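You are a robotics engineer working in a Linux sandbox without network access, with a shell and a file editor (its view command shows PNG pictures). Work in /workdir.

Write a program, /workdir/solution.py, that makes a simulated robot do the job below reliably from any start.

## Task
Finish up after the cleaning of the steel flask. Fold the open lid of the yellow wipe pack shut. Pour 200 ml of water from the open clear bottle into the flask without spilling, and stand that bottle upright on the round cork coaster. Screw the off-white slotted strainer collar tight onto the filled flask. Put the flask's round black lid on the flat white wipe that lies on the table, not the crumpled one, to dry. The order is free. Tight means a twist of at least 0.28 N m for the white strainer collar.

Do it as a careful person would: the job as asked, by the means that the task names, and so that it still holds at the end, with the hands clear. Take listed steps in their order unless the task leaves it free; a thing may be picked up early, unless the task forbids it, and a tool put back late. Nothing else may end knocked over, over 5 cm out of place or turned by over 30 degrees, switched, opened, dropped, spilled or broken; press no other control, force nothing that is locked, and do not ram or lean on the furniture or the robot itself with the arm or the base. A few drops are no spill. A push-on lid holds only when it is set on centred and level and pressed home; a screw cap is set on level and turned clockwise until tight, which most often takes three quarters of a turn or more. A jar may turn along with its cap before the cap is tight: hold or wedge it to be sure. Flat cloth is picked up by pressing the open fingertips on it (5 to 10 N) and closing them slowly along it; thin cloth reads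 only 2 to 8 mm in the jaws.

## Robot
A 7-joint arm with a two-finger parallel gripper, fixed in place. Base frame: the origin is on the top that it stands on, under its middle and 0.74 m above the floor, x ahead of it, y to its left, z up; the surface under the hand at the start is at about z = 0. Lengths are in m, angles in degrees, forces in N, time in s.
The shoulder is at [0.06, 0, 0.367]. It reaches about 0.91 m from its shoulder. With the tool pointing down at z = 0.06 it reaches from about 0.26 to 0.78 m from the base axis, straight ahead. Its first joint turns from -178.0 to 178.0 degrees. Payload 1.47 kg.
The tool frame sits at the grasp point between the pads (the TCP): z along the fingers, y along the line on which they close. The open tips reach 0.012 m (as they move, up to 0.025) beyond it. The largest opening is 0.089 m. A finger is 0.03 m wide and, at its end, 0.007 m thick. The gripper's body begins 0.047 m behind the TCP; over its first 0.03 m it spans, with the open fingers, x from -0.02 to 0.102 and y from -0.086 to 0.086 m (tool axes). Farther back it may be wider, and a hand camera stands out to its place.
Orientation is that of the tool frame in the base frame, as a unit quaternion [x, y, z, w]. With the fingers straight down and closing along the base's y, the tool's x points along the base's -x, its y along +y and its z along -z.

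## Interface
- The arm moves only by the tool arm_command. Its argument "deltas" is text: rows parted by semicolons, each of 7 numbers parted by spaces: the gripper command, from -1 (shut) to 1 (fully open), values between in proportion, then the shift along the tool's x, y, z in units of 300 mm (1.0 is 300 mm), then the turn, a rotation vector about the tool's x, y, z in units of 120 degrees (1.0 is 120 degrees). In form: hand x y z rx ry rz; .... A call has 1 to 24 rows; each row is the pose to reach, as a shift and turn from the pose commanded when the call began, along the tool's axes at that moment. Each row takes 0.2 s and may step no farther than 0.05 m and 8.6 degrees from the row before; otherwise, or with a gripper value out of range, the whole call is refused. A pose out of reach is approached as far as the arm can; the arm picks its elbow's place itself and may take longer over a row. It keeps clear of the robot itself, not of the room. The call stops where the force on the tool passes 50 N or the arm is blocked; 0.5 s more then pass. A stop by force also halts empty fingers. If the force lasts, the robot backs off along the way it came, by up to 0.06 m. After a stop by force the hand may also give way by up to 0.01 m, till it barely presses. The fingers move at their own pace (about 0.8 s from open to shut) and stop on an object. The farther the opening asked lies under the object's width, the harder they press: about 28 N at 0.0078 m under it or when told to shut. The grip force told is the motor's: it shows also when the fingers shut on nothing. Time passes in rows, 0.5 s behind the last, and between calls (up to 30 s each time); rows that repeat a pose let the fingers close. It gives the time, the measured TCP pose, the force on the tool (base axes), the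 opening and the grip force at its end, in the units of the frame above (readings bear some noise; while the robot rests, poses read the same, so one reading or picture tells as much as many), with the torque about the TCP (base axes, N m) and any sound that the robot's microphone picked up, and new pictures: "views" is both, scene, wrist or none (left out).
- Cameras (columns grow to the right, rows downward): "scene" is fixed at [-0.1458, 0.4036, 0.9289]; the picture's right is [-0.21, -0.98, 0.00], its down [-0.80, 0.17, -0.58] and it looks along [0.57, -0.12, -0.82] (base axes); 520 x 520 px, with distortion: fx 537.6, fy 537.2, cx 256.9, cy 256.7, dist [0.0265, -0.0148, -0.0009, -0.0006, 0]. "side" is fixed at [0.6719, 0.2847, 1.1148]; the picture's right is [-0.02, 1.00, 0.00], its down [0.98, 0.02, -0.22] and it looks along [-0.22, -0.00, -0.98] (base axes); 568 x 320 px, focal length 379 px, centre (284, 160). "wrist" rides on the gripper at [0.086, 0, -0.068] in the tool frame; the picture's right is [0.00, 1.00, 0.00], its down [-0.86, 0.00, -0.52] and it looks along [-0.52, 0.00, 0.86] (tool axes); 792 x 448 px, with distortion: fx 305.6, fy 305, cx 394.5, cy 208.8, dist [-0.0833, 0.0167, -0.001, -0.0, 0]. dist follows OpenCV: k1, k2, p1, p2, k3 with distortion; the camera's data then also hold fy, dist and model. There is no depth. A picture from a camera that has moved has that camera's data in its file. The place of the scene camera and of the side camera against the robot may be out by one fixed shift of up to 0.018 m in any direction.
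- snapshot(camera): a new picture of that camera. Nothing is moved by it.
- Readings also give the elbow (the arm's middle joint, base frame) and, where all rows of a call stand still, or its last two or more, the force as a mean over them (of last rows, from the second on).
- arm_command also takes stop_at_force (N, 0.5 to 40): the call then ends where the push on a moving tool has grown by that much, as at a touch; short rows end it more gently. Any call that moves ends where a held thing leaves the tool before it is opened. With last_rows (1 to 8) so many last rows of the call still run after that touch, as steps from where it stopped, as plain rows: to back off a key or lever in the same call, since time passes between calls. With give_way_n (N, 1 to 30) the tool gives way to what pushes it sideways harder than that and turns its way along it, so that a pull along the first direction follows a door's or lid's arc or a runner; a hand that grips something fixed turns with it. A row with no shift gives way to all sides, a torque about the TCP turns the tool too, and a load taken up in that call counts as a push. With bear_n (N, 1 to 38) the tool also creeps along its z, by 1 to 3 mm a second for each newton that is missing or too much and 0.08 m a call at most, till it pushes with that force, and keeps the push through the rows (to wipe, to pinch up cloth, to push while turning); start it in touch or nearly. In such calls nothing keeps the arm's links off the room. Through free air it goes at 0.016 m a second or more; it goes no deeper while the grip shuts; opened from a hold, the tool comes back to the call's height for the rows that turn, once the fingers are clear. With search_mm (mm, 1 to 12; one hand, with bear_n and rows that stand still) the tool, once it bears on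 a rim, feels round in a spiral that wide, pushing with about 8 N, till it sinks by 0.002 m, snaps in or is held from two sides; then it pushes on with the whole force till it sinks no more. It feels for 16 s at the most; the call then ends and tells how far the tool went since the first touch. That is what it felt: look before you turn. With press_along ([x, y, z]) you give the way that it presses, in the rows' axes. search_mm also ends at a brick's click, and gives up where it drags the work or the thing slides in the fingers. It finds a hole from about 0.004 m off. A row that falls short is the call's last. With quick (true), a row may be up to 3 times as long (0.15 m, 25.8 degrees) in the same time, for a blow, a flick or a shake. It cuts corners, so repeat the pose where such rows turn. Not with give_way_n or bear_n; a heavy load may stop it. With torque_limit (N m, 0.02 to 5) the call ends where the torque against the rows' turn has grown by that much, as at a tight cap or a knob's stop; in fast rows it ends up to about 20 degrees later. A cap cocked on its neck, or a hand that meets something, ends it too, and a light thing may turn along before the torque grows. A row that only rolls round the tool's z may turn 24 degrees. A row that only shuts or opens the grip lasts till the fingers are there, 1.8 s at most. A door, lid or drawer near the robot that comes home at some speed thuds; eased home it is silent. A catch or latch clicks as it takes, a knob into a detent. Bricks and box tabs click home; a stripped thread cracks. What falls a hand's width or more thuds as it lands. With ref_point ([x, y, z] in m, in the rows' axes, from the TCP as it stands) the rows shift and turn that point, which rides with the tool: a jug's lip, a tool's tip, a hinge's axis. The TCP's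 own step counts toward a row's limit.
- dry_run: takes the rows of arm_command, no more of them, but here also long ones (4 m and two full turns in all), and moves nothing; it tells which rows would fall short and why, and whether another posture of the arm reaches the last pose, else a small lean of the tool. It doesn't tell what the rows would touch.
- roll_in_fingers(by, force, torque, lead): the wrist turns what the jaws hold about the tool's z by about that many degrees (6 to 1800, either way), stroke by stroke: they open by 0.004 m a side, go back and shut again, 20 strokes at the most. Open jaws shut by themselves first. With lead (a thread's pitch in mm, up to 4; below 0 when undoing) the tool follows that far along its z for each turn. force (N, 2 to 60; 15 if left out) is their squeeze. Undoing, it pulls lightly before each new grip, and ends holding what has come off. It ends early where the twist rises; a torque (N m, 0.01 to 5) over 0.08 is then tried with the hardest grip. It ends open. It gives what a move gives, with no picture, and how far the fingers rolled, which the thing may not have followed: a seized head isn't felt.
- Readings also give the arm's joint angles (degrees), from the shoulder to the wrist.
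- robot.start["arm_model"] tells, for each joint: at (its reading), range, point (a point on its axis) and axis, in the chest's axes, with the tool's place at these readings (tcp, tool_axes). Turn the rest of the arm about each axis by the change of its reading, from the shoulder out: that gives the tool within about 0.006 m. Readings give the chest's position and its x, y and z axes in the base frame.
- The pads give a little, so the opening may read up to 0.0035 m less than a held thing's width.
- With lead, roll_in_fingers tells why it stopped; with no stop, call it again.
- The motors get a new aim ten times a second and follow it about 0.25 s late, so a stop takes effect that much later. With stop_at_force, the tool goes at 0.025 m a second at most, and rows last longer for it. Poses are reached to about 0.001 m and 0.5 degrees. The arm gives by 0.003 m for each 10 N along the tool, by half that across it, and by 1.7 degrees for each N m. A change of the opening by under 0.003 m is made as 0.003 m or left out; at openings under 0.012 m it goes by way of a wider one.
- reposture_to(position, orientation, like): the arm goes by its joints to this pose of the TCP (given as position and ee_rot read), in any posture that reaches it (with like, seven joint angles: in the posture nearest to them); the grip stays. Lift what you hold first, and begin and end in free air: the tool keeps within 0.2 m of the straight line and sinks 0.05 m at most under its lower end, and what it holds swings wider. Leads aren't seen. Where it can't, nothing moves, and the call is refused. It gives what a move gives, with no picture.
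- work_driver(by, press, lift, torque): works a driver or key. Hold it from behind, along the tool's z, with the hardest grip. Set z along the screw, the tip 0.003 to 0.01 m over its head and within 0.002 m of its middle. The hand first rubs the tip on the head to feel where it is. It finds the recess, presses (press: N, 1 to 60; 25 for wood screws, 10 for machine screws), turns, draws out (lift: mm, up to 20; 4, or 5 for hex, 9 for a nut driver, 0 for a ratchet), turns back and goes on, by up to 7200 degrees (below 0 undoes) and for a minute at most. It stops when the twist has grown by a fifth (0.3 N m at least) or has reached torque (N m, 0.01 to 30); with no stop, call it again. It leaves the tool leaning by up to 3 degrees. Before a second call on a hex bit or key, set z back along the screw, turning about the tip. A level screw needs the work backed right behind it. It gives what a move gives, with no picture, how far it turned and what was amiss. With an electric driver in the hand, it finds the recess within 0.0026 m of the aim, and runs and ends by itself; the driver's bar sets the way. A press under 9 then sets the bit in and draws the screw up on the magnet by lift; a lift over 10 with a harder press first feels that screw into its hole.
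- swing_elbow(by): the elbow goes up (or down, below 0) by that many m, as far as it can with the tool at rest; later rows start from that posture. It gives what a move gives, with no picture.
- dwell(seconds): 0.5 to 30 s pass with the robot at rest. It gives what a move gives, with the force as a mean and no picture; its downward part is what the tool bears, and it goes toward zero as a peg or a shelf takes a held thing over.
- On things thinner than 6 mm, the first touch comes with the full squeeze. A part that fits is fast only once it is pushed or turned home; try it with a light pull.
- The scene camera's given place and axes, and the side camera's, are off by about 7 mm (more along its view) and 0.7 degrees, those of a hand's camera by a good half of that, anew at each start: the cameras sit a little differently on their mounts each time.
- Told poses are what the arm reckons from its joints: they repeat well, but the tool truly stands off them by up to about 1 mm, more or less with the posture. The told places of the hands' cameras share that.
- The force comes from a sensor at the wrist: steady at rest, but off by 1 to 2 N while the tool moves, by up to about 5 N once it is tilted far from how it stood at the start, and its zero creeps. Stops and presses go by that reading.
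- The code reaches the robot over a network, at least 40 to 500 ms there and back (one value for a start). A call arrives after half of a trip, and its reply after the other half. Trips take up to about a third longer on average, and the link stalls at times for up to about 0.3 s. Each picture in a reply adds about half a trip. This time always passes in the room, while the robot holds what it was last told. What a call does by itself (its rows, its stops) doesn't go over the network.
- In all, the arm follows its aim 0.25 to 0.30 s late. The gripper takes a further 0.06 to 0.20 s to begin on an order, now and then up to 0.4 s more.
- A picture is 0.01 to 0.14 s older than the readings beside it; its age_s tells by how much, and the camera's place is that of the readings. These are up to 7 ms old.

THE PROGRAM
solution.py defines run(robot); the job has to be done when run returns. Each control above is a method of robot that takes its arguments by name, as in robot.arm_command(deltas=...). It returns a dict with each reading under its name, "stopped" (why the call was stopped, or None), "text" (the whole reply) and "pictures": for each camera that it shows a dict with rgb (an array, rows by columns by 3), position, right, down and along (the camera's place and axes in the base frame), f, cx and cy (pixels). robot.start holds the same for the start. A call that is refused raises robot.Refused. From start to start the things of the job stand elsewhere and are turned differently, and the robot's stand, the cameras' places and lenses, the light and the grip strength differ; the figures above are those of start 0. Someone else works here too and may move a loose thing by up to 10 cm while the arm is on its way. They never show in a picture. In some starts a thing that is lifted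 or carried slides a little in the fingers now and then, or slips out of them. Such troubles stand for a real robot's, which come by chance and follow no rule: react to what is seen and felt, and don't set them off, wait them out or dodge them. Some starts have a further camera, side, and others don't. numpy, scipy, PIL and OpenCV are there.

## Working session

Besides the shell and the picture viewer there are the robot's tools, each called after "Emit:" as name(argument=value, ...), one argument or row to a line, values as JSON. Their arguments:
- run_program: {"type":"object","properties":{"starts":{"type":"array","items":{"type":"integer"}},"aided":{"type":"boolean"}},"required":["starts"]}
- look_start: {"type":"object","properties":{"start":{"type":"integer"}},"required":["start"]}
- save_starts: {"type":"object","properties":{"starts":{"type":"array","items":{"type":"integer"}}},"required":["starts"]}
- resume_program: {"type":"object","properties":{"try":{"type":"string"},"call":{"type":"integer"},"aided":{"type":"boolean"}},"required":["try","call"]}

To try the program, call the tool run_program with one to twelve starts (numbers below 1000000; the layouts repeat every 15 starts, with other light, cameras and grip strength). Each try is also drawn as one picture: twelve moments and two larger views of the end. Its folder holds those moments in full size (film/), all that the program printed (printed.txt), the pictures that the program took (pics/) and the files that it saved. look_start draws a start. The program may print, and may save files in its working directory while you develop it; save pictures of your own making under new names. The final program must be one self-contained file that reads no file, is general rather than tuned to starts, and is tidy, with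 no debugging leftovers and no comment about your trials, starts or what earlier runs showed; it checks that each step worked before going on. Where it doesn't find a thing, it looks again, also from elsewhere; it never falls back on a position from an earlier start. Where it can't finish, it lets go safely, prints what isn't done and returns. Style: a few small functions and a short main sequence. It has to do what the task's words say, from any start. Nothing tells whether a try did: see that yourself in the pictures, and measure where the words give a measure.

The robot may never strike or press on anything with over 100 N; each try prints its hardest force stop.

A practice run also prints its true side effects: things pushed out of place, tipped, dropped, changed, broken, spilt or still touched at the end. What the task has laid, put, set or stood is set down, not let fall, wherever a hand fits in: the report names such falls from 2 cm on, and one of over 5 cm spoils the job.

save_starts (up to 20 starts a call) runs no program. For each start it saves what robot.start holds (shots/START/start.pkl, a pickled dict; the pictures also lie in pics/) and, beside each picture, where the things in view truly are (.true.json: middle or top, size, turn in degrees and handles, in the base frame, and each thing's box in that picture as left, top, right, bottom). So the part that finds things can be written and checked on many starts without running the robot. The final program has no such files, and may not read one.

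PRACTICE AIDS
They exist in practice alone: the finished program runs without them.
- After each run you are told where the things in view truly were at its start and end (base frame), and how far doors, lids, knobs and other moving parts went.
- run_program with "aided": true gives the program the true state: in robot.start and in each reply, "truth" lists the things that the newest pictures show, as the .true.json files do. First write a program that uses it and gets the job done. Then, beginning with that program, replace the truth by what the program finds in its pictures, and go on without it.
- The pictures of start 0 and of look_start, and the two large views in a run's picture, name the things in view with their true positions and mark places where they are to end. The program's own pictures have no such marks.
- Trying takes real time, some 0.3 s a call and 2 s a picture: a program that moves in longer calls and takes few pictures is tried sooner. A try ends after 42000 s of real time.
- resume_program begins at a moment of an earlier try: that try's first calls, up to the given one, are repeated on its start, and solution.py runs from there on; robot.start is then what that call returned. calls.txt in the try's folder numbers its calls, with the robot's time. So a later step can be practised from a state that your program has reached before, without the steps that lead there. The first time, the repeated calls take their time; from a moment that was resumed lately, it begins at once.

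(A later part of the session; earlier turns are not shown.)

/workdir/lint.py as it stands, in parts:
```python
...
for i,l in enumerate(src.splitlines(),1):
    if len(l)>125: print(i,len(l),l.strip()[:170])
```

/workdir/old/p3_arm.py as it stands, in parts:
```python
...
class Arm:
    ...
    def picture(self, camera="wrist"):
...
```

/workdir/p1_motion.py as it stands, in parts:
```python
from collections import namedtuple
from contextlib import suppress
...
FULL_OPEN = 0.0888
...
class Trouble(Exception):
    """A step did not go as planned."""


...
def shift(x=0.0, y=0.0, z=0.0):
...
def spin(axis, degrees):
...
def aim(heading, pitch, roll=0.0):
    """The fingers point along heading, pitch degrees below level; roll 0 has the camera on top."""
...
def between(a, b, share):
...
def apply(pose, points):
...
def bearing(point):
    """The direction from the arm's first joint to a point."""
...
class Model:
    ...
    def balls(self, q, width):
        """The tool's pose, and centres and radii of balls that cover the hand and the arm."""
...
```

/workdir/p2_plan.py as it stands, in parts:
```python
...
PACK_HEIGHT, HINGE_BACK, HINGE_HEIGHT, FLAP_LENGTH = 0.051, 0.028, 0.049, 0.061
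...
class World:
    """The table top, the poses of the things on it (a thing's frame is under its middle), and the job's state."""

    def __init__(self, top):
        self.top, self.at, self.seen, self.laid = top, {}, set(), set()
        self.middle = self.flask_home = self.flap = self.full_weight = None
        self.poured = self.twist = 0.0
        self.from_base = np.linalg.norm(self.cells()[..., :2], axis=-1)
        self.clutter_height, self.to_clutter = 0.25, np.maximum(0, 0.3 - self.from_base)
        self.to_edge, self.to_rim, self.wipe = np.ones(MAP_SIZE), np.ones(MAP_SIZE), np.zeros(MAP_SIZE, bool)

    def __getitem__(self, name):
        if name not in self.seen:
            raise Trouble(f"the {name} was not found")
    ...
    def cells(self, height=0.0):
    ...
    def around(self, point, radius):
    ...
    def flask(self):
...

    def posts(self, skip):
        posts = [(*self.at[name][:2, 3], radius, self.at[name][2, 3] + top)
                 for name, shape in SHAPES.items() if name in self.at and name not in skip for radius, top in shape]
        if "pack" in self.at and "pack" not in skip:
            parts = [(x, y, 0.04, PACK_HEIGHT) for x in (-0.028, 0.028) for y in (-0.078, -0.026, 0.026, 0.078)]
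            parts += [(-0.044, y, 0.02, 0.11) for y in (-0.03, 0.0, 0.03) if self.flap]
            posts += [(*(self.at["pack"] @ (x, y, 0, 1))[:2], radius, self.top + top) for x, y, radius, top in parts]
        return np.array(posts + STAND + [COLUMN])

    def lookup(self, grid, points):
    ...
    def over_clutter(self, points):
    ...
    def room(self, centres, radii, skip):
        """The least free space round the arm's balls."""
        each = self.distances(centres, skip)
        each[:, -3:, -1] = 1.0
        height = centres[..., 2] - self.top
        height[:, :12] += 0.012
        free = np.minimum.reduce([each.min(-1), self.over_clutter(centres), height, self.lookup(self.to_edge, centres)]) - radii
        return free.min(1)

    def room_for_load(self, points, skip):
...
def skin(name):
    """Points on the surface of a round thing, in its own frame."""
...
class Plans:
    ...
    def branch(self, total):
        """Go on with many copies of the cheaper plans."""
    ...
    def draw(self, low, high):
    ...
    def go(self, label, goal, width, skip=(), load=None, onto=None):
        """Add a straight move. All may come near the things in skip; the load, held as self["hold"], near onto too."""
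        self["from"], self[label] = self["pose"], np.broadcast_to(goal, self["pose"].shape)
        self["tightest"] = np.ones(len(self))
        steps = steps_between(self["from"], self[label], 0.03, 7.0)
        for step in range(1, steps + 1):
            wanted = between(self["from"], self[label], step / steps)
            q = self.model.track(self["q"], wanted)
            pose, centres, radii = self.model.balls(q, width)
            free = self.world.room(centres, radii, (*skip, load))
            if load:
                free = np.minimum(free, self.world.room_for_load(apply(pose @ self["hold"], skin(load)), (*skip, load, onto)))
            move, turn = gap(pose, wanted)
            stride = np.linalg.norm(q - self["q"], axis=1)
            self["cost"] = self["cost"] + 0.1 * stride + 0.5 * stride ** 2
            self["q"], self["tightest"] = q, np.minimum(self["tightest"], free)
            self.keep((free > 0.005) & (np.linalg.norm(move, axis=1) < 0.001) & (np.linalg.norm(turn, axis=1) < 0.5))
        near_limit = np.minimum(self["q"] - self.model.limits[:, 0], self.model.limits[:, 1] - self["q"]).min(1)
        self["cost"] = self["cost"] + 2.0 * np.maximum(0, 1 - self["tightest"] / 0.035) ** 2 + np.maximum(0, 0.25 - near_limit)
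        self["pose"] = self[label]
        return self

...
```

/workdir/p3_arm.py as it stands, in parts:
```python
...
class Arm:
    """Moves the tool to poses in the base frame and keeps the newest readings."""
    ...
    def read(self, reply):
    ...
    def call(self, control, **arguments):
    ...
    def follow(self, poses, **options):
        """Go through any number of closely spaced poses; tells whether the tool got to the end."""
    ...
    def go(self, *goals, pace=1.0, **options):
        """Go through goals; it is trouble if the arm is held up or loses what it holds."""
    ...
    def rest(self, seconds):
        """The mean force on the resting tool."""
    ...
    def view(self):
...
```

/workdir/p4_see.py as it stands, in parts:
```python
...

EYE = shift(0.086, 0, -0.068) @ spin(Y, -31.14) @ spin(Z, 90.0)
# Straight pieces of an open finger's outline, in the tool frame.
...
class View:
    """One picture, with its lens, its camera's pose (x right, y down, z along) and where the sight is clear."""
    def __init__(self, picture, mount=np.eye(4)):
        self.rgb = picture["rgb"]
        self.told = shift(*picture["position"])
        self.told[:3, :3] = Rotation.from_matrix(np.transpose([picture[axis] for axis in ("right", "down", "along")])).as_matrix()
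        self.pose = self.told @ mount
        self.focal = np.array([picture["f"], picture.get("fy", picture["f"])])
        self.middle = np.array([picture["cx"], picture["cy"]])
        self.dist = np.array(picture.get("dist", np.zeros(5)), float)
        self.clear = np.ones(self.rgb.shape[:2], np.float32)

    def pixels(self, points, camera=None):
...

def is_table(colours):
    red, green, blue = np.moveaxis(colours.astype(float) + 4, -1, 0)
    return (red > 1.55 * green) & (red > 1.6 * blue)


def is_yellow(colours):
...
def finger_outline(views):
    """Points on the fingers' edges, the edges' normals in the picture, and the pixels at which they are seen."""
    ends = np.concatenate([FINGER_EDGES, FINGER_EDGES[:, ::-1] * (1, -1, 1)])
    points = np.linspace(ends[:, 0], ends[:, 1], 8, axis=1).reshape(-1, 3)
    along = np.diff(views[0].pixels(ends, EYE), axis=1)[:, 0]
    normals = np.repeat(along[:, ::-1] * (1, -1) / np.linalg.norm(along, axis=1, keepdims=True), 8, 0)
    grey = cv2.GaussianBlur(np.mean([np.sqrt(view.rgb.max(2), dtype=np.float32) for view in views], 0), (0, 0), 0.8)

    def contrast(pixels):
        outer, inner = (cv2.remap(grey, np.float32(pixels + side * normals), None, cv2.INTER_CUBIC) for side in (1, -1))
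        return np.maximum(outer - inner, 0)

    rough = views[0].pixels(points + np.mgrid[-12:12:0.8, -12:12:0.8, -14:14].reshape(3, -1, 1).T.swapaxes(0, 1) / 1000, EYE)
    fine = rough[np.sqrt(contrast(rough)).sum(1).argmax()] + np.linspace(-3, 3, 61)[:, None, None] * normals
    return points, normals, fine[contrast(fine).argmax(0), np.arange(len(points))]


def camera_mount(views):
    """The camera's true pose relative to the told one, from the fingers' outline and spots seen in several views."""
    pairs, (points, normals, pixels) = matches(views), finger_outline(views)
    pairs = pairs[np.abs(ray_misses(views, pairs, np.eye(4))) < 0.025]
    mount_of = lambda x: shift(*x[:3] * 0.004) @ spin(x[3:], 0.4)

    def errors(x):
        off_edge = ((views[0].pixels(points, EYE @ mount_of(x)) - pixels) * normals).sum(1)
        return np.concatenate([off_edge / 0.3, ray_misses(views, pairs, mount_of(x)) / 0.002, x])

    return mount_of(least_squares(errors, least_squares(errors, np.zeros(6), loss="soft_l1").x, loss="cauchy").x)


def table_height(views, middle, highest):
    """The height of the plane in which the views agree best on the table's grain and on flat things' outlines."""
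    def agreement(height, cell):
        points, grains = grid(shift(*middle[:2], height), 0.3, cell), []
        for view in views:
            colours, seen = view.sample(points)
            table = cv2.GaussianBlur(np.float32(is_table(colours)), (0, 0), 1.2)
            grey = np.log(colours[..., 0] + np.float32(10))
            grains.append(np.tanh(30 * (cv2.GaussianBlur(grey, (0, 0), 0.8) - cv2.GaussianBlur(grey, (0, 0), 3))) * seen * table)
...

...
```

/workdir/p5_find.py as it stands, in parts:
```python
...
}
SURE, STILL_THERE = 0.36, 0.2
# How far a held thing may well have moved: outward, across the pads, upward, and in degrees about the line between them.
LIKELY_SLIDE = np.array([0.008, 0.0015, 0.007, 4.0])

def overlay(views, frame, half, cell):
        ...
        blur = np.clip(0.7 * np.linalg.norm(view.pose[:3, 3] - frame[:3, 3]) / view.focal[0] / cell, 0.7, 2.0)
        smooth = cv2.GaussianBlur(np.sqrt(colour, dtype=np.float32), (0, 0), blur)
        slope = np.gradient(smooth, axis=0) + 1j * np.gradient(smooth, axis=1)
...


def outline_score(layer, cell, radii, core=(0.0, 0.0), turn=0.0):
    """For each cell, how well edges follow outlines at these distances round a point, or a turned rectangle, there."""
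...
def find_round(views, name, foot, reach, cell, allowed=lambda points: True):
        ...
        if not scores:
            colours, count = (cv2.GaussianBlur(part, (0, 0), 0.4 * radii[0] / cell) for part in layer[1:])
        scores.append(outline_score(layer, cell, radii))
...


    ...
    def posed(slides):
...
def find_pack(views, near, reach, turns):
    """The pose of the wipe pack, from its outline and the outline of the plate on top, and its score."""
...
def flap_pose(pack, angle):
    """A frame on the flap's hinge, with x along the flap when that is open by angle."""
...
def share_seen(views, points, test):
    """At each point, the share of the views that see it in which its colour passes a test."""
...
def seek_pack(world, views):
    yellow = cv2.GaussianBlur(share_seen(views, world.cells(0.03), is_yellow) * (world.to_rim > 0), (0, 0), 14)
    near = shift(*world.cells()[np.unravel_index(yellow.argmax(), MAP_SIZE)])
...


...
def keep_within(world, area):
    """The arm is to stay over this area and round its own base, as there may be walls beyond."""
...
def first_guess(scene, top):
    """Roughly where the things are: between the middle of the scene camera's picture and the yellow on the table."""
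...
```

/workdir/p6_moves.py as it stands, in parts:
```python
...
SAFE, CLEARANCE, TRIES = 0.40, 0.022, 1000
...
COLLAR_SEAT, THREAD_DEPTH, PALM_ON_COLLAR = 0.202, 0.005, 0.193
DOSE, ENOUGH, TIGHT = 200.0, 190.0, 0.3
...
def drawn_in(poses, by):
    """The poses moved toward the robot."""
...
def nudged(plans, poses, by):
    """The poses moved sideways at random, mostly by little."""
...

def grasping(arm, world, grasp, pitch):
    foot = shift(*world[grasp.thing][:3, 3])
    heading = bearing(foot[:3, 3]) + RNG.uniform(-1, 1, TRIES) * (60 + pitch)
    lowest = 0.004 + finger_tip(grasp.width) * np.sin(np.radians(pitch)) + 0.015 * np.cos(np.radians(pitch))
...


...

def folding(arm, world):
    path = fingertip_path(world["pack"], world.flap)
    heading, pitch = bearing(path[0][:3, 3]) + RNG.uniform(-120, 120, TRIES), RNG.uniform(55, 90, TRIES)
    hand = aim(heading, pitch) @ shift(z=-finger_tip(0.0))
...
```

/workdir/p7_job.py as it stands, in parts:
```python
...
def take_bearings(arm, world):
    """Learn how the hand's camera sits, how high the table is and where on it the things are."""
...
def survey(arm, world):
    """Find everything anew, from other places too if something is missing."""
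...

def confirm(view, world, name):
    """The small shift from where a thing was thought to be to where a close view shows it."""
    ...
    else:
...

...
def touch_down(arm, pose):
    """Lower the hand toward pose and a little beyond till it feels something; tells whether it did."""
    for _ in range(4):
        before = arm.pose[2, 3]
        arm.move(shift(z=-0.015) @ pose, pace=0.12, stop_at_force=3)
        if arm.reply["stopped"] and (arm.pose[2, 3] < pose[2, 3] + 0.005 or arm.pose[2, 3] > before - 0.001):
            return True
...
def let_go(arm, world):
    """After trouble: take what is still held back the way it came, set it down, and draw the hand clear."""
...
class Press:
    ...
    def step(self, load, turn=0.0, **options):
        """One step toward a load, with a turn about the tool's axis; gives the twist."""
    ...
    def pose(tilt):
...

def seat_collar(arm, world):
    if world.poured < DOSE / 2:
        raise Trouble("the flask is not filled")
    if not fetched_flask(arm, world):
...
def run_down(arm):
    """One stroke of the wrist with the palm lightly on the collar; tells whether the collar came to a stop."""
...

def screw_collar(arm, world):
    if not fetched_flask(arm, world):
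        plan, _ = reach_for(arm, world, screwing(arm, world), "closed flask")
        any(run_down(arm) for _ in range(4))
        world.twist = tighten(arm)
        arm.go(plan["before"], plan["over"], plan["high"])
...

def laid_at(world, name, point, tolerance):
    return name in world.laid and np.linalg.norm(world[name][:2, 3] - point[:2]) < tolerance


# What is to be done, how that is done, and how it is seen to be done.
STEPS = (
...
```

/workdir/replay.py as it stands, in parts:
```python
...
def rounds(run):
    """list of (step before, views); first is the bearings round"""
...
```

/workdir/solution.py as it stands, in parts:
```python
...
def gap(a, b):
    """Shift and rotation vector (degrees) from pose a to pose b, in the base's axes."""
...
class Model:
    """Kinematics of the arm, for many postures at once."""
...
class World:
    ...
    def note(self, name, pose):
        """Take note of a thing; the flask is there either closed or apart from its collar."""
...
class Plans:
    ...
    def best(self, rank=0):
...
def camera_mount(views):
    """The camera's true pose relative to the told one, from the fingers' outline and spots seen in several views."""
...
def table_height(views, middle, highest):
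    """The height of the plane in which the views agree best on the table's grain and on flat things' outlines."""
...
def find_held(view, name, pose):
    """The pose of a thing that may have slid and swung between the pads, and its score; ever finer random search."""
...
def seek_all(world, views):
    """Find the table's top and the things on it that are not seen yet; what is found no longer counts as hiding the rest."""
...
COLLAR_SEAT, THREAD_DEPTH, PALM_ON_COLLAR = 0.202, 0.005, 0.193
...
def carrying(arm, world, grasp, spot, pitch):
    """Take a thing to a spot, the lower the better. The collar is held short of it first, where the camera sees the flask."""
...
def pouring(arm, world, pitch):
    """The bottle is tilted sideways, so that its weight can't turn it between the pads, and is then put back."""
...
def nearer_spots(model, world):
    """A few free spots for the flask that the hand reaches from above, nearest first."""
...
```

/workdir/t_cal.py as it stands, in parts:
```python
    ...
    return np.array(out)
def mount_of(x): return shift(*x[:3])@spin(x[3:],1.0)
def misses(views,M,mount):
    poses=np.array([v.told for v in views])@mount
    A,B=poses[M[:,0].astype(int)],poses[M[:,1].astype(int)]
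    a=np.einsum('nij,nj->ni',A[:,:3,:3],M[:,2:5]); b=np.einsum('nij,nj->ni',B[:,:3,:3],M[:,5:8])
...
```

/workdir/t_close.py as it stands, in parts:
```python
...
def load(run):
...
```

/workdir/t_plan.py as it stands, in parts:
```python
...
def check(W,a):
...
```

```bash
cd /workdir && awk 'length>120 {print FILENAME":"FNR": "$0}' p[0-9]_*.py | cut -c1-175
```

```text
p2_plan.py:53:         return name in self.at if name == "closed flask" else not (name in ("flask", "collar") and "closed flask" in self.seen)
p2_plan.py:78:         return np.hypot(self.lookup(self.to_clutter, points), np.maximum(points[..., 2] - self.top - self.clutter_height, 0))
p2_plan.py:86:         free = np.minimum.reduce([each.min(-1), self.over_clutter(centres), height, self.lookup(self.to_edge, centres)]) - radii
p2_plan.py:154:                 free = np.minimum(free, self.world.room_for_load(apply(pose @ self["hold"], skin(load)), (*skip, load, onto)))
p2_plan.py:161:         self["cost"] = self["cost"] + 2.0 * np.maximum(0, 1 - self["tightest"] / 0.035) ** 2 + np.maximum(0, 0.25 - near_limit)
p3_arm.py:52:         return all(self.follow([between(start, goal, (leg + share) / legs) for share in ease], **options) for leg in range(legs))
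p4_see.py:6: FINGER_EDGES = np.array([[(0.015, 0.0526, -0.011), (0.015, 0.0526, -0.026)], [(0.015, 0.0482, 0.0098), (0.015, 0.0518, 0.0098)],
p4_see.py:7:                          [(-0.007, 0.0444, 0.0104), (0.009, 0.0444, 0.0104)], [(-0.0148, 0.0444, -0.021), (-0.0148, 0.0444, 0.003)]])
p4_see.py:16:         self.told[:3, :3] = Rotation.from_matrix(np.transpose([picture[axis] for axis in ("right", "down", "along")])).as_matrix()
p4_see.py:53:                 corners = [(x, side * (width / 2 + y), z) for out, z in pair for x in (-0.019, 0.019) for y in (-0.004, out)]
p4_see.py:109:     a, b = np.einsum("nij,nj->ni", first[:, :3, :3], pairs[:, 2:5]), np.einsum("nij,nj->ni", second[:, :3, :3], pairs[:, 5:])
p4_see.py:127:     rough = views[0].pixels(points + np.mgrid[-12:12:0.8, -12:12:0.8, -14:14].reshape(3, -1, 1).T.swapaxes(0, 1) / 1000, EYE)
p4_see.py:153:             grains.append(np.tanh(30 * (cv2.GaussianBlur(grey, (0, 0), 0.8) - cv2.GaussianBlur(grey, (0, 0), 3))) * seen * table)
p5_find.py:17:     "bottle": ((0.179, 0.016), (0.179, 0.018), (0.141, 0.0298), (0.135, 0.0316), (0.128, 0.0336), (0.121, 0.0347), (0.11, 0.0347),
p5_find.py:29: # How far a held thing may well have moved: outward, across the pads, upward, and in degrees about the line between them.
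p5_find.py:102:         pixels, smooth = view.pixels(apply(posed(slides), points)), cv2.GaussianBlur(np.sqrt(view.rgb, dtype=np.float32), (0, 0), blur)
p5_find.py:118:         score = (outline_score(body, cell, [0.008], (0.0525, 0.0985), turn) + outline_score(plate, cell, [0.012], (0.017, 0.0375), turn)
p5_find.py:153:     pack, score = find_pack(views, find_pack(views, near, 0.09, np.arange(0, 180, 3.0))[0], 0.006, np.arange(-2, 2.1, 0.5))
p5_find.py:206:     clutter = ndimage.binary_opening((world.to_rim > 0) & (share_seen(views, world.cells(), is_table) == 0)) & ~world.wipe
p5_find.py:215:     """Find the table's top and the things on it that are not seen yet; what is found no longer counts as hiding the rest."""
p5_find.py:235:     yellow, table = (cv2.GaussianBlur(np.float32(test(scene.rgb)), (0, 0), size) for test, size in ((is_yellow, 10), (is_table, 35)))
p6_moves.py:9: WEIGHT_LEFT_AT_TILT = ((68, 98), (82, 96), (104, 94), (156, 90), (220, 86), (289, 82), (358, 78), (419, 74), (460, 70), (507, 62))
p6_moves.py:51:     plans.go(labels[1], nudged(plans, shift(z=plans.draw(0.02, 0.14)) @ plans["pose"], 0.08), FULL_OPEN).branch(TRIES // 2)
p6_moves.py:77:     """Take a thing to a spot, the lower the better. The collar is held short of it first, where the camera sees the flask."""
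p6_moves.py:88:     plans["peek"] = shift(*(place[:, :3, 0] * -short).T) @ shift(z=plans.draw(-short, short).clip(short / 2)) @ plans["above"]
p6_moves.py:133:     goal = drawn_in(shift(*spots.T), np.full(len(spots), -spare)) @ shift(z=PALM_ON_COLLAR + 0.075) @ aim(bearing(spots), 90.0)
p6_moves.py:150:     start = flap_pose(pack, 0.0) @ shift(FLAP_LENGTH * np.cos(np.radians(max(angle, 120))) - 0.026, 0, 0.032 - 0.015 * (angle > 130))
p6_moves.py:151:     arc = [shift(z=0.004) @ flap_pose(pack, turn) @ shift(0.052 if turn == 20 else 0.046) for turn in range(120, 10, -20)]
p7_job.py:33:         if world.seen >= {"pack", "bottle", "coaster", "lid", "wipe", world.flask()} and world.seen & {"collar", "closed flask"}:
p7_job.py:61:     """Begin the best plan, and come down to its goal as corrected by a close look; gives the plan and the correction."""
p7_job.py:148:         goal[:3, 3] = arm.pose[:3, 3] + 0.00016 * sideways + rise * (Z + 0.25 * spin(Z, bearing(arm.pose[:3, 3]))[:3, 0])
p7_job.py:185:     """Grams of the bottle between the open fingers. Each move shifts the sensor's zero, so many readings are averaged."""
p7_job.py:205:     """Pour into the flask till the bottle is down to the weight left, watching how it sits in the hand, and put it back."""
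p7_job.py:329:     ("stand the bottle on the coaster", bottle_to_coaster, lambda world: laid_at(world, "bottle", world["coaster"][:3, 3], 0.013)),
p7_job.py:330:     ("put the black lid on the flat wipe", lid_to_wipe, lambda world: laid_at(world, "lid", world["wipe"][:3, 3], 0.025)),
```

```bash
cd /workdir && python3 - <<'E'
def sub(f,a,b):
    s=open(f).read(); assert s.count(a)==1,(f,a,s.count(a)); open(f,'w').write(s.replace(a,b))
f='p1_motion.py'
sub(f,'from collections import namedtuple','''"""Finish up after the cleaning of the steel flask.

The hand's camera surveys the table before each step. Moves are chosen from many random candidates that are checked
against a model of the arm and of what stands on the table. The water is dosed by the bottle's weight and tilt, and
the collar is turned by the palm, whose push keeps the flask from turning along.
"""
from collections import namedtuple''')
sub(f,'''    """A step did not go as planned."""
''','''    """A step did not go as planned."""
''')
f='p2_plan.py'
sub(f,'''    """The table top, the poses of the things on it (a thing's frame is under its middle), and the job's state."""
''','''    """The table top, the poses of the things on it (a thing's frame is under its middle), and the job's state.

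    Maps of the table tell the distance to low clutter, to the table's rim and to the edge of the room for the arm.
    """
''')
sub(f,'''        return name in self.at if name == "closed flask" else not (name in ("flask", "collar") and "closed flask" in self.seen)
''','''        if name == "closed flask":
            return name in self.at
        return name not in ("flask", "collar") or "closed flask" not in self.seen
''')
sub(f,'''    def posts(self, skip):
''','''    def posts(self, skip):
        """Upright cylinders (x, y, radius, top) that cover all that stands, but for the things in skip."""
''')
sub(f,'''        return np.hypot(self.lookup(self.to_clutter, points), np.maximum(points[..., 2] - self.top - self.clutter_height, 0))
''','''        above = np.maximum(points[..., 2] - self.top - self.clutter_height, 0)
        return np.hypot(self.lookup(self.to_clutter, points), above)
''')
sub(f,'''        """The least free space round the arm's balls."""''','''        """The least free space round the arm's balls; the upper arm may be near the column, the fingers near the top."""'''.replace("The least free space round the arm's balls; the upper arm may be near the column, the fingers near the top.","The least free space round the balls; the upper arm may be near the column, the fingers near the top."))
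sub(f,'''        free = np.minimum.reduce([each.min(-1), self.over_clutter(centres), height, self.lookup(self.to_edge, centres)]) - radii
        return free.min(1)
''','''        free = [each.min(-1), self.over_clutter(centres), height, self.lookup(self.to_edge, centres)]
        return (np.minimum.reduce(free) - radii).min(1)
''')
sub(f,'''                free = np.minimum(free, self.world.room_for_load(apply(pose @ self["hold"], skin(load)), (*skip, load, onto)))
''','''                surface = apply(pose @ self["hold"], skin(load))
                free = np.minimum(free, self.world.room_for_load(surface, (*skip, load, onto)))
''')
sub(f,'''        near_limit = np.minimum(self["q"] - self.model.limits[:, 0], self.model.limits[:, 1] - self["q"]).min(1)
        self["cost"] = self["cost"] + 2.0 * np.maximum(0, 1 - self["tightest"] / 0.035) ** 2 + np.maximum(0, 0.25 - near_limit)
''','''        to_limit = np.minimum(self["q"] - self.model.limits[:, 0], self.model.limits[:, 1] - self["q"]).min(1)
        cramped = np.maximum(0, 1 - self["tightest"] / 0.035)
        self["cost"] = self["cost"] + 2.0 * cramped ** 2 + np.maximum(0, 0.25 - to_limit)
''')
f='p3_arm.py'
sub(f,'''        return all(self.follow([between(start, goal, (leg + share) / legs) for share in ease], **options) for leg in range(legs))
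''','''        return all(self.follow([between(start, goal, (leg + share) / legs) for share in ease], **options)
                   for leg in range(legs))
''')
f='p4_see.py'
sub(f,'''FINGER_EDGES = np.array([[(0.015, 0.0526, -0.011), (0.015, 0.0526, -0.026)], [(0.015, 0.0482, 0.0098), (0.015, 0.0518, 0.0098)],
                         [(-0.007, 0.0444, 0.0104), (0.009, 0.0444, 0.0104)], [(-0.0148, 0.0444, -0.021), (-0.0148, 0.0444, 0.003)]])
''','''FINGER_EDGES = np.array([[(0.015, 0.0526, -0.011), (0.015, 0.0526, -0.026)],
                         [(0.015, 0.0482, 0.0098), (0.015, 0.0518, 0.0098)],
                         [(-0.007, 0.0444, 0.0104), (0.009, 0.0444, 0.0104)],
                         [(-0.0148, 0.0444, -0.021), (-0.0148, 0.0444, 0.003)]])
''')
sub(f,'''EYE = shift(''','''# The hand's camera in the tool frame.
EYE = shift(''')
sub(f,'''        self.told = shift(*picture["position"])
        self.told[:3, :3] = Rotation.from_matrix(np.transpose([picture[axis] for axis in ("right", "down", "along")])).as_matrix()
''','''        axes = np.transpose([picture[axis] for axis in ("right", "down", "along")])
        self.told = shift(*picture["position"])
        self.told[:3, :3] = Rotation.from_matrix(axes).as_matrix()
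''')
sub(f,'''                corners = [(x, side * (width / 2 + y), z) for out, z in pair for x in (-0.019, 0.019) for y in (-0.004, out)]
''','''                corners = [(x, side * (width / 2 + y), z)
                           for out, z in pair for x in (-0.019, 0.019) for y in (-0.004, out)]
''')
sub(f,'''    a, b = np.einsum("nij,nj->ni", first[:, :3, :3], pairs[:, 2:5]), np.einsum("nij,nj->ni", second[:, :3, :3], pairs[:, 5:])
''','''    a = np.einsum("nij,nj->ni", first[:, :3, :3], pairs[:, 2:5])
    b = np.einsum("nij,nj->ni", second[:, :3, :3], pairs[:, 5:])
''')
sub(f,'''    rough = views[0].pixels(points + np.mgrid[-12:12:0.8, -12:12:0.8, -14:14].reshape(3, -1, 1).T.swapaxes(0, 1) / 1000, EYE)
''','''    offsets = np.mgrid[-12:12:0.8, -12:12:0.8, -14:14].reshape(3, -1).T / 1000
    rough = views[0].pixels(points + offsets[:, None], EYE)
''')
sub(f,'''    mount_of = lambda x: shift(*x[:3] * 0.004) @ spin(x[3:], 0.4)
''','''
    def mount_of(x):
        return shift(*x[:3] * 0.004) @ spin(x[3:], 0.4)
''')
sub(f,'''            grains.append(np.tanh(30 * (cv2.GaussianBlur(grey, (0, 0), 0.8) - cv2.GaussianBlur(grey, (0, 0), 3))) * seen * table)
''','''            grains.append(np.tanh(30 * (blurred(grey, 0.8) - blurred(grey, 3))) * seen * table)
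''')
sub(f,'''def is_table(colours):''','''def blurred(image, sigma):
    return cv2.GaussianBlur(image, (0, 0), sigma)


def is_table(colours):''')
sub(f,'cv2.GaussianBlur(np.float32(is_table(colours)), (0, 0), 1.2)','blurred(np.float32(is_table(colours)), 1.2)')
sub(f,'cv2.GaussianBlur(np.mean([np.sqrt(view.rgb.max(2), dtype=np.float32) for view in views], 0), (0, 0), 0.8)','blurred(np.mean([np.sqrt(view.rgb.max(2), dtype=np.float32) for view in views], 0), 0.8)')
sub(f,'''"""The height of the plane in which the views agree best on the table's grain and on flat things' outlines."""''','''"""The height of the plane in which the views agree best on the table's grain."""''')
f='p5_find.py'
sub(f,'''    "bottle": ((0.179, 0.016), (0.179, 0.018), (0.141, 0.0298), (0.135, 0.0316), (0.128, 0.0336), (0.121, 0.0347), (0.11, 0.0347),
               (0.012, 0.034), (0.004, 0.033), (0.0, 0.0315)),''','''    "bottle": ((0.179, 0.016), (0.179, 0.018), (0.141, 0.0298), (0.135, 0.0316), (0.128, 0.0336), (0.121, 0.0347),
               (0.11, 0.0347), (0.012, 0.034), (0.004, 0.033), (0.0, 0.0315)),''')
sub(f,'''SURE, STILL_THERE = 0.36, 0.2
# How far a held thing may well have moved: outward, across the pads, upward, and in degrees about the line between them.
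''','''# The scores at which an outline is believed: anywhere on the table, and where it was expected.
SURE, STILL_THERE = 0.36, 0.2
# How far a held thing may well move: outward, across the pads, upward, and in degrees about the line between them.
''')
sub(f,'cv2.GaussianBlur(np.sqrt(colour, dtype=np.float32), (0, 0), blur)','blurred(np.sqrt(colour, dtype=np.float32), blur)')
sub(f,'cv2.GaussianBlur(part, (0, 0), 0.4 * radii[0] / cell)','blurred(part, 0.4 * radii[0] / cell)')
sub(f,'cv2.GaussianBlur(np.sqrt(view.rgb, dtype=np.float32), (0, 0), blur)','blurred(np.sqrt(view.rgb, dtype=np.float32), blur)')
sub(f,'''        pixels, smooth = view.pixels(apply(posed(slides), points)), blurred(''','''        pixels = view.pixels(apply(posed(slides), points))
        smooth = blurred(''')
sub(f,'''        score = (outline_score(body, cell, [0.008], (0.0525, 0.0985), turn) + outline_score(plate, cell, [0.012], (0.017, 0.0375), turn)
''','''        score = (outline_score(body, cell, [0.008], (0.0525, 0.0985), turn)
                 + outline_score(plate, cell, [0.012], (0.017, 0.0375), turn)
''')
sub(f,'cv2.GaussianBlur(share_seen(views, world.cells(0.03), is_yellow) * (world.to_rim > 0), (0, 0), 14)','blurred(share_seen(views, world.cells(0.03), is_yellow) * (world.to_rim > 0), 14)')
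sub(f,'''    pack, score = find_pack(views, find_pack(views, near, 0.09, np.arange(0, 180, 3.0))[0], 0.006, np.arange(-2, 2.1, 0.5))
''','''    rough, _ = find_pack(views, near, 0.09, np.arange(0, 180, 3.0))
    pack, score = find_pack(views, rough, 0.006, np.arange(-2, 2.1, 0.5))
''')
sub(f,'''    clutter = ndimage.binary_opening((world.to_rim > 0) & (share_seen(views, world.cells(), is_table) == 0)) & ~world.wipe
''','''    hidden = (world.to_rim > 0) & (share_seen(views, world.cells(), is_table) == 0)
    clutter = ndimage.binary_opening(hidden) & ~world.wipe
''')
sub(f,'''"""Find the table's top and the things on it that are not seen yet; what is found no longer counts as hiding the rest."""''','''"""Find the table's top and the things that are not seen yet; each is masked out of the views once it is found."""''')
sub(f,'''    yellow, table = (cv2.GaussianBlur(np.float32(test(scene.rgb)), (0, 0), size) for test, size in ((is_yellow, 10), (is_table, 35)))
''','''    yellow, table = blurred(np.float32(is_yellow(scene.rgb)), 10), blurred(np.float32(is_table(scene.rgb)), 35)
''')
f='p6_moves.py'
sub(f,'''WEIGHT_LEFT_AT_TILT = ((68, 98), (82, 96), (104, 94), (156, 90), (220, 86), (289, 82), (358, 78), (419, 74), (460, 70), (507, 62))
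''','''WEIGHT_LEFT_AT_TILT = ((68, 98), (82, 96), (104, 94), (156, 90), (220, 86),
                       (289, 82), (358, 78), (419, 74), (460, 70), (507, 62))
''')
sub(f,'''    plans.go(labels[1], nudged(plans, shift(z=plans.draw(0.02, 0.14)) @ plans["pose"], 0.08), FULL_OPEN).branch(TRIES // 2)
''','''    raised = shift(z=plans.draw(0.02, 0.14)) @ plans["pose"]
    plans.go(labels[1], nudged(plans, raised, 0.08), FULL_OPEN).branch(TRIES // 2)
''')
sub(f,'''"""Take a thing to a spot, the lower the better. The collar is held short of it first, where the camera sees the flask."""''','''"""Take a thing to a spot, the lower the better; the collar stops short of it, where the camera sees the flask."""''')
sub(f,'''    plans["peek"] = shift(*(place[:, :3, 0] * -short).T) @ shift(z=plans.draw(-short, short).clip(short / 2)) @ plans["above"]
''','''    higher = plans.draw(-short, short).clip(short / 2)
    plans["peek"] = shift(*(place[:, :3, 0] * -short).T) @ shift(z=higher) @ plans["above"]
''')
sub(f,'''    goal = drawn_in(shift(*spots.T), np.full(len(spots), -spare)) @ shift(z=PALM_ON_COLLAR + 0.075) @ aim(bearing(spots), 90.0)
    goal = np.repeat(goal, 8, 0)
''','''    farther = drawn_in(shift(*spots.T), np.full(len(spots), -spare))
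    goal = np.repeat(farther @ shift(z=PALM_ON_COLLAR + 0.075) @ aim(bearing(spots), 90.0), 8, 0)
''')
sub(f,'''    start = flap_pose(pack, 0.0) @ shift(FLAP_LENGTH * np.cos(np.radians(max(angle, 120))) - 0.026, 0, 0.032 - 0.015 * (angle > 130))
    arc = [shift(z=0.004) @ flap_pose(pack, turn) @ shift(0.052 if turn == 20 else 0.046) for turn in range(120, 10, -20)]
''','''    behind = FLAP_LENGTH * np.cos(np.radians(max(angle, 120))) - 0.026
    start = flap_pose(pack, 0.0) @ shift(behind, 0, 0.032 - 0.015 * (angle > 130))
    arc = [shift(z=0.004) @ flap_pose(pack, turn) @ shift(0.052 if turn == 20 else 0.046)
           for turn in range(120, 10, -20)]
''')
sub(f,'''def grasping(arm, world, grasp, pitch):
''','''def grasping(arm, world, grasp, pitch):
    """Plans that take a thing from any side and lift it off; "hold" is the thing's pose in the tool frame."""
''')
sub(f,'''def folding(arm, world):
''','''def folding(arm, world):
    """Plans that lead the fingertips along their path, with the hand as upright as the arm allows."""
''')
f='p7_job.py'
sub(f,'''        if world.seen >= {"pack", "bottle", "coaster", "lid", "wipe", world.flask()} and world.seen & {"collar", "closed flask"}:
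''','''        needed = {"pack", "bottle", "coaster", "lid", "wipe", world.flask()}
        if needed <= world.seen and world.seen & {"collar", "closed flask"}:
''')
sub(f,'''"""Begin the best plan, and come down to its goal as corrected by a close look; gives the plan and the correction."""''','''"""Begin the best plan and come down to its goal, as corrected by a close look; gives plan and correction."""''')
sub(f,'''        goal[:3, 3] = arm.pose[:3, 3] + 0.00016 * sideways + rise * (Z + 0.25 * spin(Z, bearing(arm.pose[:3, 3]))[:3, 0])
''','''        outward = spin(Z, bearing(arm.pose[:3, 3]))[:3, 0]
        goal[:3, 3] = arm.pose[:3, 3] + 0.00016 * sideways + rise * (Z + 0.25 * outward)
''')
sub(f,'''"""Grams of the bottle between the open fingers. Each move shifts the sensor's zero, so many readings are averaged."""''','''"""Grams of the bottle between the open fingers, as a mean, since each move shifts the sensor's zero."""''')
sub(f,'''"""Pour into the flask till the bottle is down to the weight left, watching how it sits in the hand, and put it back."""''','''"""Pour till the bottle is down to the weight left, watching how it sits in the hand, and put it back."""''')
s=open(f).read()
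i=s.index('# What is to be done, how')
s=s[:i]+'''def flask_is_home(world):
    return world.flask_home is None or np.linalg.norm(world[world.flask()][:3, 3] - world.flask_home) < 0.04


# What is to be done, how that is done, and how it is seen to be done.
STEPS = (
    ("fold the wipe pack's lid shut", fold_flap, lambda world: world.flap == 0),
    ("pour 200 ml into the flask", pour, lambda world: world.poured >= ENOUGH),
    ("stand the bottle on the coaster", bottle_to_coaster, lambda world: laid_on(world, "bottle", "coaster", 0.013)),
    ("put the black lid on the flat wipe", lid_to_wipe, lambda world: laid_on(world, "lid", "wipe", 0.025)),
    ("set the collar on the flask", seat_collar, lambda world: "closed flask" in world.seen),
    ("screw the collar tight", screw_collar, lambda world: world.twist >= TIGHT),
    ("put the flask back", return_flask, flask_is_home),
)


def steps_left(world):
    def is_done(check):
        with suppress(Trouble):
            return check(world)

    return [(what, do) for what, do, check in STEPS if not is_done(check)]


def attempt(arm, world, what, do):
    try:
        do(arm, world)
    except Trouble as trouble:
        print(f"Trouble ({what}): {trouble}")
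        let_go(arm, world)


def run(robot):
    arm, tried = Arm(robot), []
    world = World(arm.pose[2, 3] - 0.42)
    try:
        get_ready(arm, world, View(robot.start["pictures"]["scene"]))
        while todo := [step for step in steps_left(world) if tried.count(step) < 5]:
            tried.append(todo[0])
            attempt(arm, world, *todo[0])
            survey(arm, world)
    except Trouble as trouble:
        print(f"Stopped: {trouble}")
    print(f"The flask got {world.poured:.0f} ml and its collar {world.twist:.2f} N m.")
    for what, _ in steps_left(world):
        print(f"Not done: {what}")
'''
open(f,'w').write(s)
sub(f,'''def laid_at(world, name, point, tolerance):
    return name in world.laid and np.linalg.norm(world[name][:2, 3] - point[:2]) < tolerance
''','''def laid_on(world, name, under, tolerance):
    return name in world.laid and np.linalg.norm((world[name] - world[under])[:2, 3]) < tolerance
''')
sub(f,'''def confirm(view, world, name):''','''def get_ready(arm, world, scene):
    """From a rough guess in the scene camera's picture to a survey; the bearings are taken twice, ever closer."""
    world.middle = first_guess(scene, world.top)
    keep_within(world, world.around(world.middle, 0.35))
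    with suppress(Trouble):
        arm.call("swing_elbow", by=0.15)
    for _ in range(2):
        take_bearings(arm, world)
    survey(arm, world)


def confirm(view, world, name):''')
sub(f,'''def seat_collar(arm, world):
''','''def seat_collar(arm, world):
    """Set the collar on the filled flask; where the flask has to be fetched first, that takes this turn."""
''')
sub(f,'''def screw_collar(arm, world):
''','''def screw_collar(arm, world):
    """Run the collar down its thread in up to four strokes, and tighten it."""
''')
sub(f,'''        any(run_down(arm) for _ in range(4))
''','''        for _ in range(4):
            if run_down(arm):
                break
''')
E
python3 build.py && sed -i 's/len(l)>125/len(l)>120/' lint.py && python3 lint.py && grep -n GaussianBlur solution.py
python3 - <<'E'
import numpy as np
a=np.mgrid[-12:12:0.8, -12:12:0.8, -14:14].reshape(3, -1, 1).T.swapaxes(0, 1); b=np.mgrid[-12:12:0.8, -12:12:0.8, -14:14].reshape(3, -1).T[:,None]; print(a.shape,b.shape,(a==b).all())
E
```

```text
1412 lines
unused top run
unused def run
501:    return cv2.GaussianBlur(image, (0, 0), sigma)
(25200, 1, 3) (25200, 1, 3) True
```

```bash
cd /workdir
mkdir -p old/v032 && cp p[0-9]_*.py solution.py old/v032/
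cat > t_final.py <<'E'
import replay,solution as S,numpy as np,pickle,types,sys
run='runs/031_start97'; R=list(replay.rounds(run))
def views(k): 
    out=[]
    for v in R[k][1]():
        w=S.View.__new__(S.View); w.__dict__.update(v.__dict__); out.append(w)
    return out
V=views(1); m=S.camera_mount(V); print(S.gap(np.eye(4),m),S.gap(np.eye(4),pickle.load(open(run+'/mount.pkl','rb'))))
start=pickle.load(open('shots/7/start.pkl','rb')); W=S.World(.27); print(S.first_guess(S.View(start['pictures']['scene']),.27))
W.middle=np.array([.62,-.1,.27]); print(S.table_height(V,W.middle,.4)); S.seek_all(W,views(2)); print({k:W.at[k][:2,3].round(3).tolist() for k in W.seen},W.flap)
a=types.SimpleNamespace(model=S.Model(start)); print([w for w,_ in S.steps_left(W)])
print(S.folding(a,W).best()['cost']); W.flap=0
print(S.pouring(a,W,16).best()['cost'],S.carrying(a,W,S.LID,W['wipe'][:3,3],90).best()['cost'],S.nearer_spots(a.model,W))
W.laid.add('lid'); W.note('lid',W['wipe']); print([w for w,_ in S.steps_left(W)])
import t_close
c=[c for c in t_close.load(run) if c['kind']=='slide'][1]; w=S.View.__new__(S.View); w.__dict__.update(c['view'].__dict__); print(S.find_held(w,c['name'],c['pose'])[1])
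c=[c for c in t_close.load(run) if c['name']=='closed flask'][-1]; W.note('closed flask',c['pose']); W.twist=.35; print(S.confirm(c['view'],W,'closed flask')[:3,3])
E
timeout 550 python3 t_final.py
```

```text
Traceback (most recent call last):
  File "/workdir/t_final.py", line 8, in <module>
    V=views(1); m=S.camera_mount(V); print(S.gap(np.eye(4),m),S.gap(np.eye(4),pickle.load(open(run+'/mount.pkl','rb'))))
                  ~~~~~~~~~~~~~~^^^
  File "/workdir/solution.py", line 581, in camera_mount
    pairs, (points, normals, pixels) = matches(views), finger_outline(views)
                                                       ~~~~~~~~~~~~~~^^^^^^^
  File "/workdir/solution.py", line 565, in finger_outline
    along = np.diff(views[0].pixels(ends, EYE), axis=1)[:, 0]
                    ~~~~~^^^
IndexError: list index out of range
```

```bash
cd /workdir && python3 - <<'E'
import replay
print([(s[:8],len(v())) for s,v in replay.rounds('runs/031_start97')])
E
grep -c " seen " runs/031_start97/log.txt; grep " seen " runs/031_start97/log.txt | sed -E 's/.*views/views/' | head -4; ls runs/031_start97/pics | grep -c "wrist.png"
```

```text
[('bearings', 62), ('', 0), ('-', 6), ('-', 6), ('fold the', 6), ('pour 200', 6), ('stand th', 6), ('put the ', 6), ('set the ', 6), ('set the ', 6), ('screw th', 6), ('put the ', 6)]
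11
views [9, 14, 20, 25] real 69
views [31, 35, 39, 44, 49, 53] real 171
views [59, 63, 67, 72, 77, 81] real 220
views [112, 116, 120, 125, 130, 134] real 317
79
```

```bash
cd /workdir && sed -i 's/seek_all(W,views(2))/seek_all(W,views(3))/; s/V=views(1)/V=views(2)/' t_final.py && timeout 550 python3 t_final.py && cmp solution.py old/v032/solution.py && tail -5 solution.py
```

```text
(array([0.00277857, 0.00031342, 0.00180591]), array([ 0.17477961,  0.27481862, -0.34940154])) (array([0.0028319 , 0.0002503 , 0.00182833]), array([ 0.15764311,  0.26946542, -0.29100996]))
[ 0.58769819 -0.22493817  0.27      ]
0.2707
{'cup': [0.838, -0.252], 'pack': [0.591, -0.33], 'collar': [0.734, -0.126], 'bottle': [0.581, 0.012], 'capped bottle': [0.773, 0.019], 'coaster': [0.9, -0.076], 'wipe': [0.435, -0.011], 'lid': [0.503, -0.138], 'flask': [0.647, -0.049]} 115
["fold the wipe pack's lid shut", 'pour 200 ml into the flask', 'stand the bottle on the coaster', 'put the black lid on the flat wipe', 'set the collar on the flask', 'screw the collar tight']
2.235024725023412
2.5916657118389788 1.4277596727437072 [[ 0.46650672 -0.02936932  0.27      ]
 [ 0.46650672  0.03063068  0.27      ]
 [ 0.44650672 -0.00936932  0.27      ]
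 [ 0.50650672  0.11063068  0.27      ]]
['pour 200 ml into the flask', 'stand the bottle on the coaster', 'set the collar on the flask', 'screw the collar tight']
0.43581366265111615
[0.00380701 0.00117956 0.        ]
    except Trouble as trouble:
        print(f"Stopped: {trouble}")
    print(f"The flask got {world.poured:.0f} ml and its collar {world.twist:.2f} N m.")
    for what, _ in steps_left(world):
        print(f"Not done: {what}")
```

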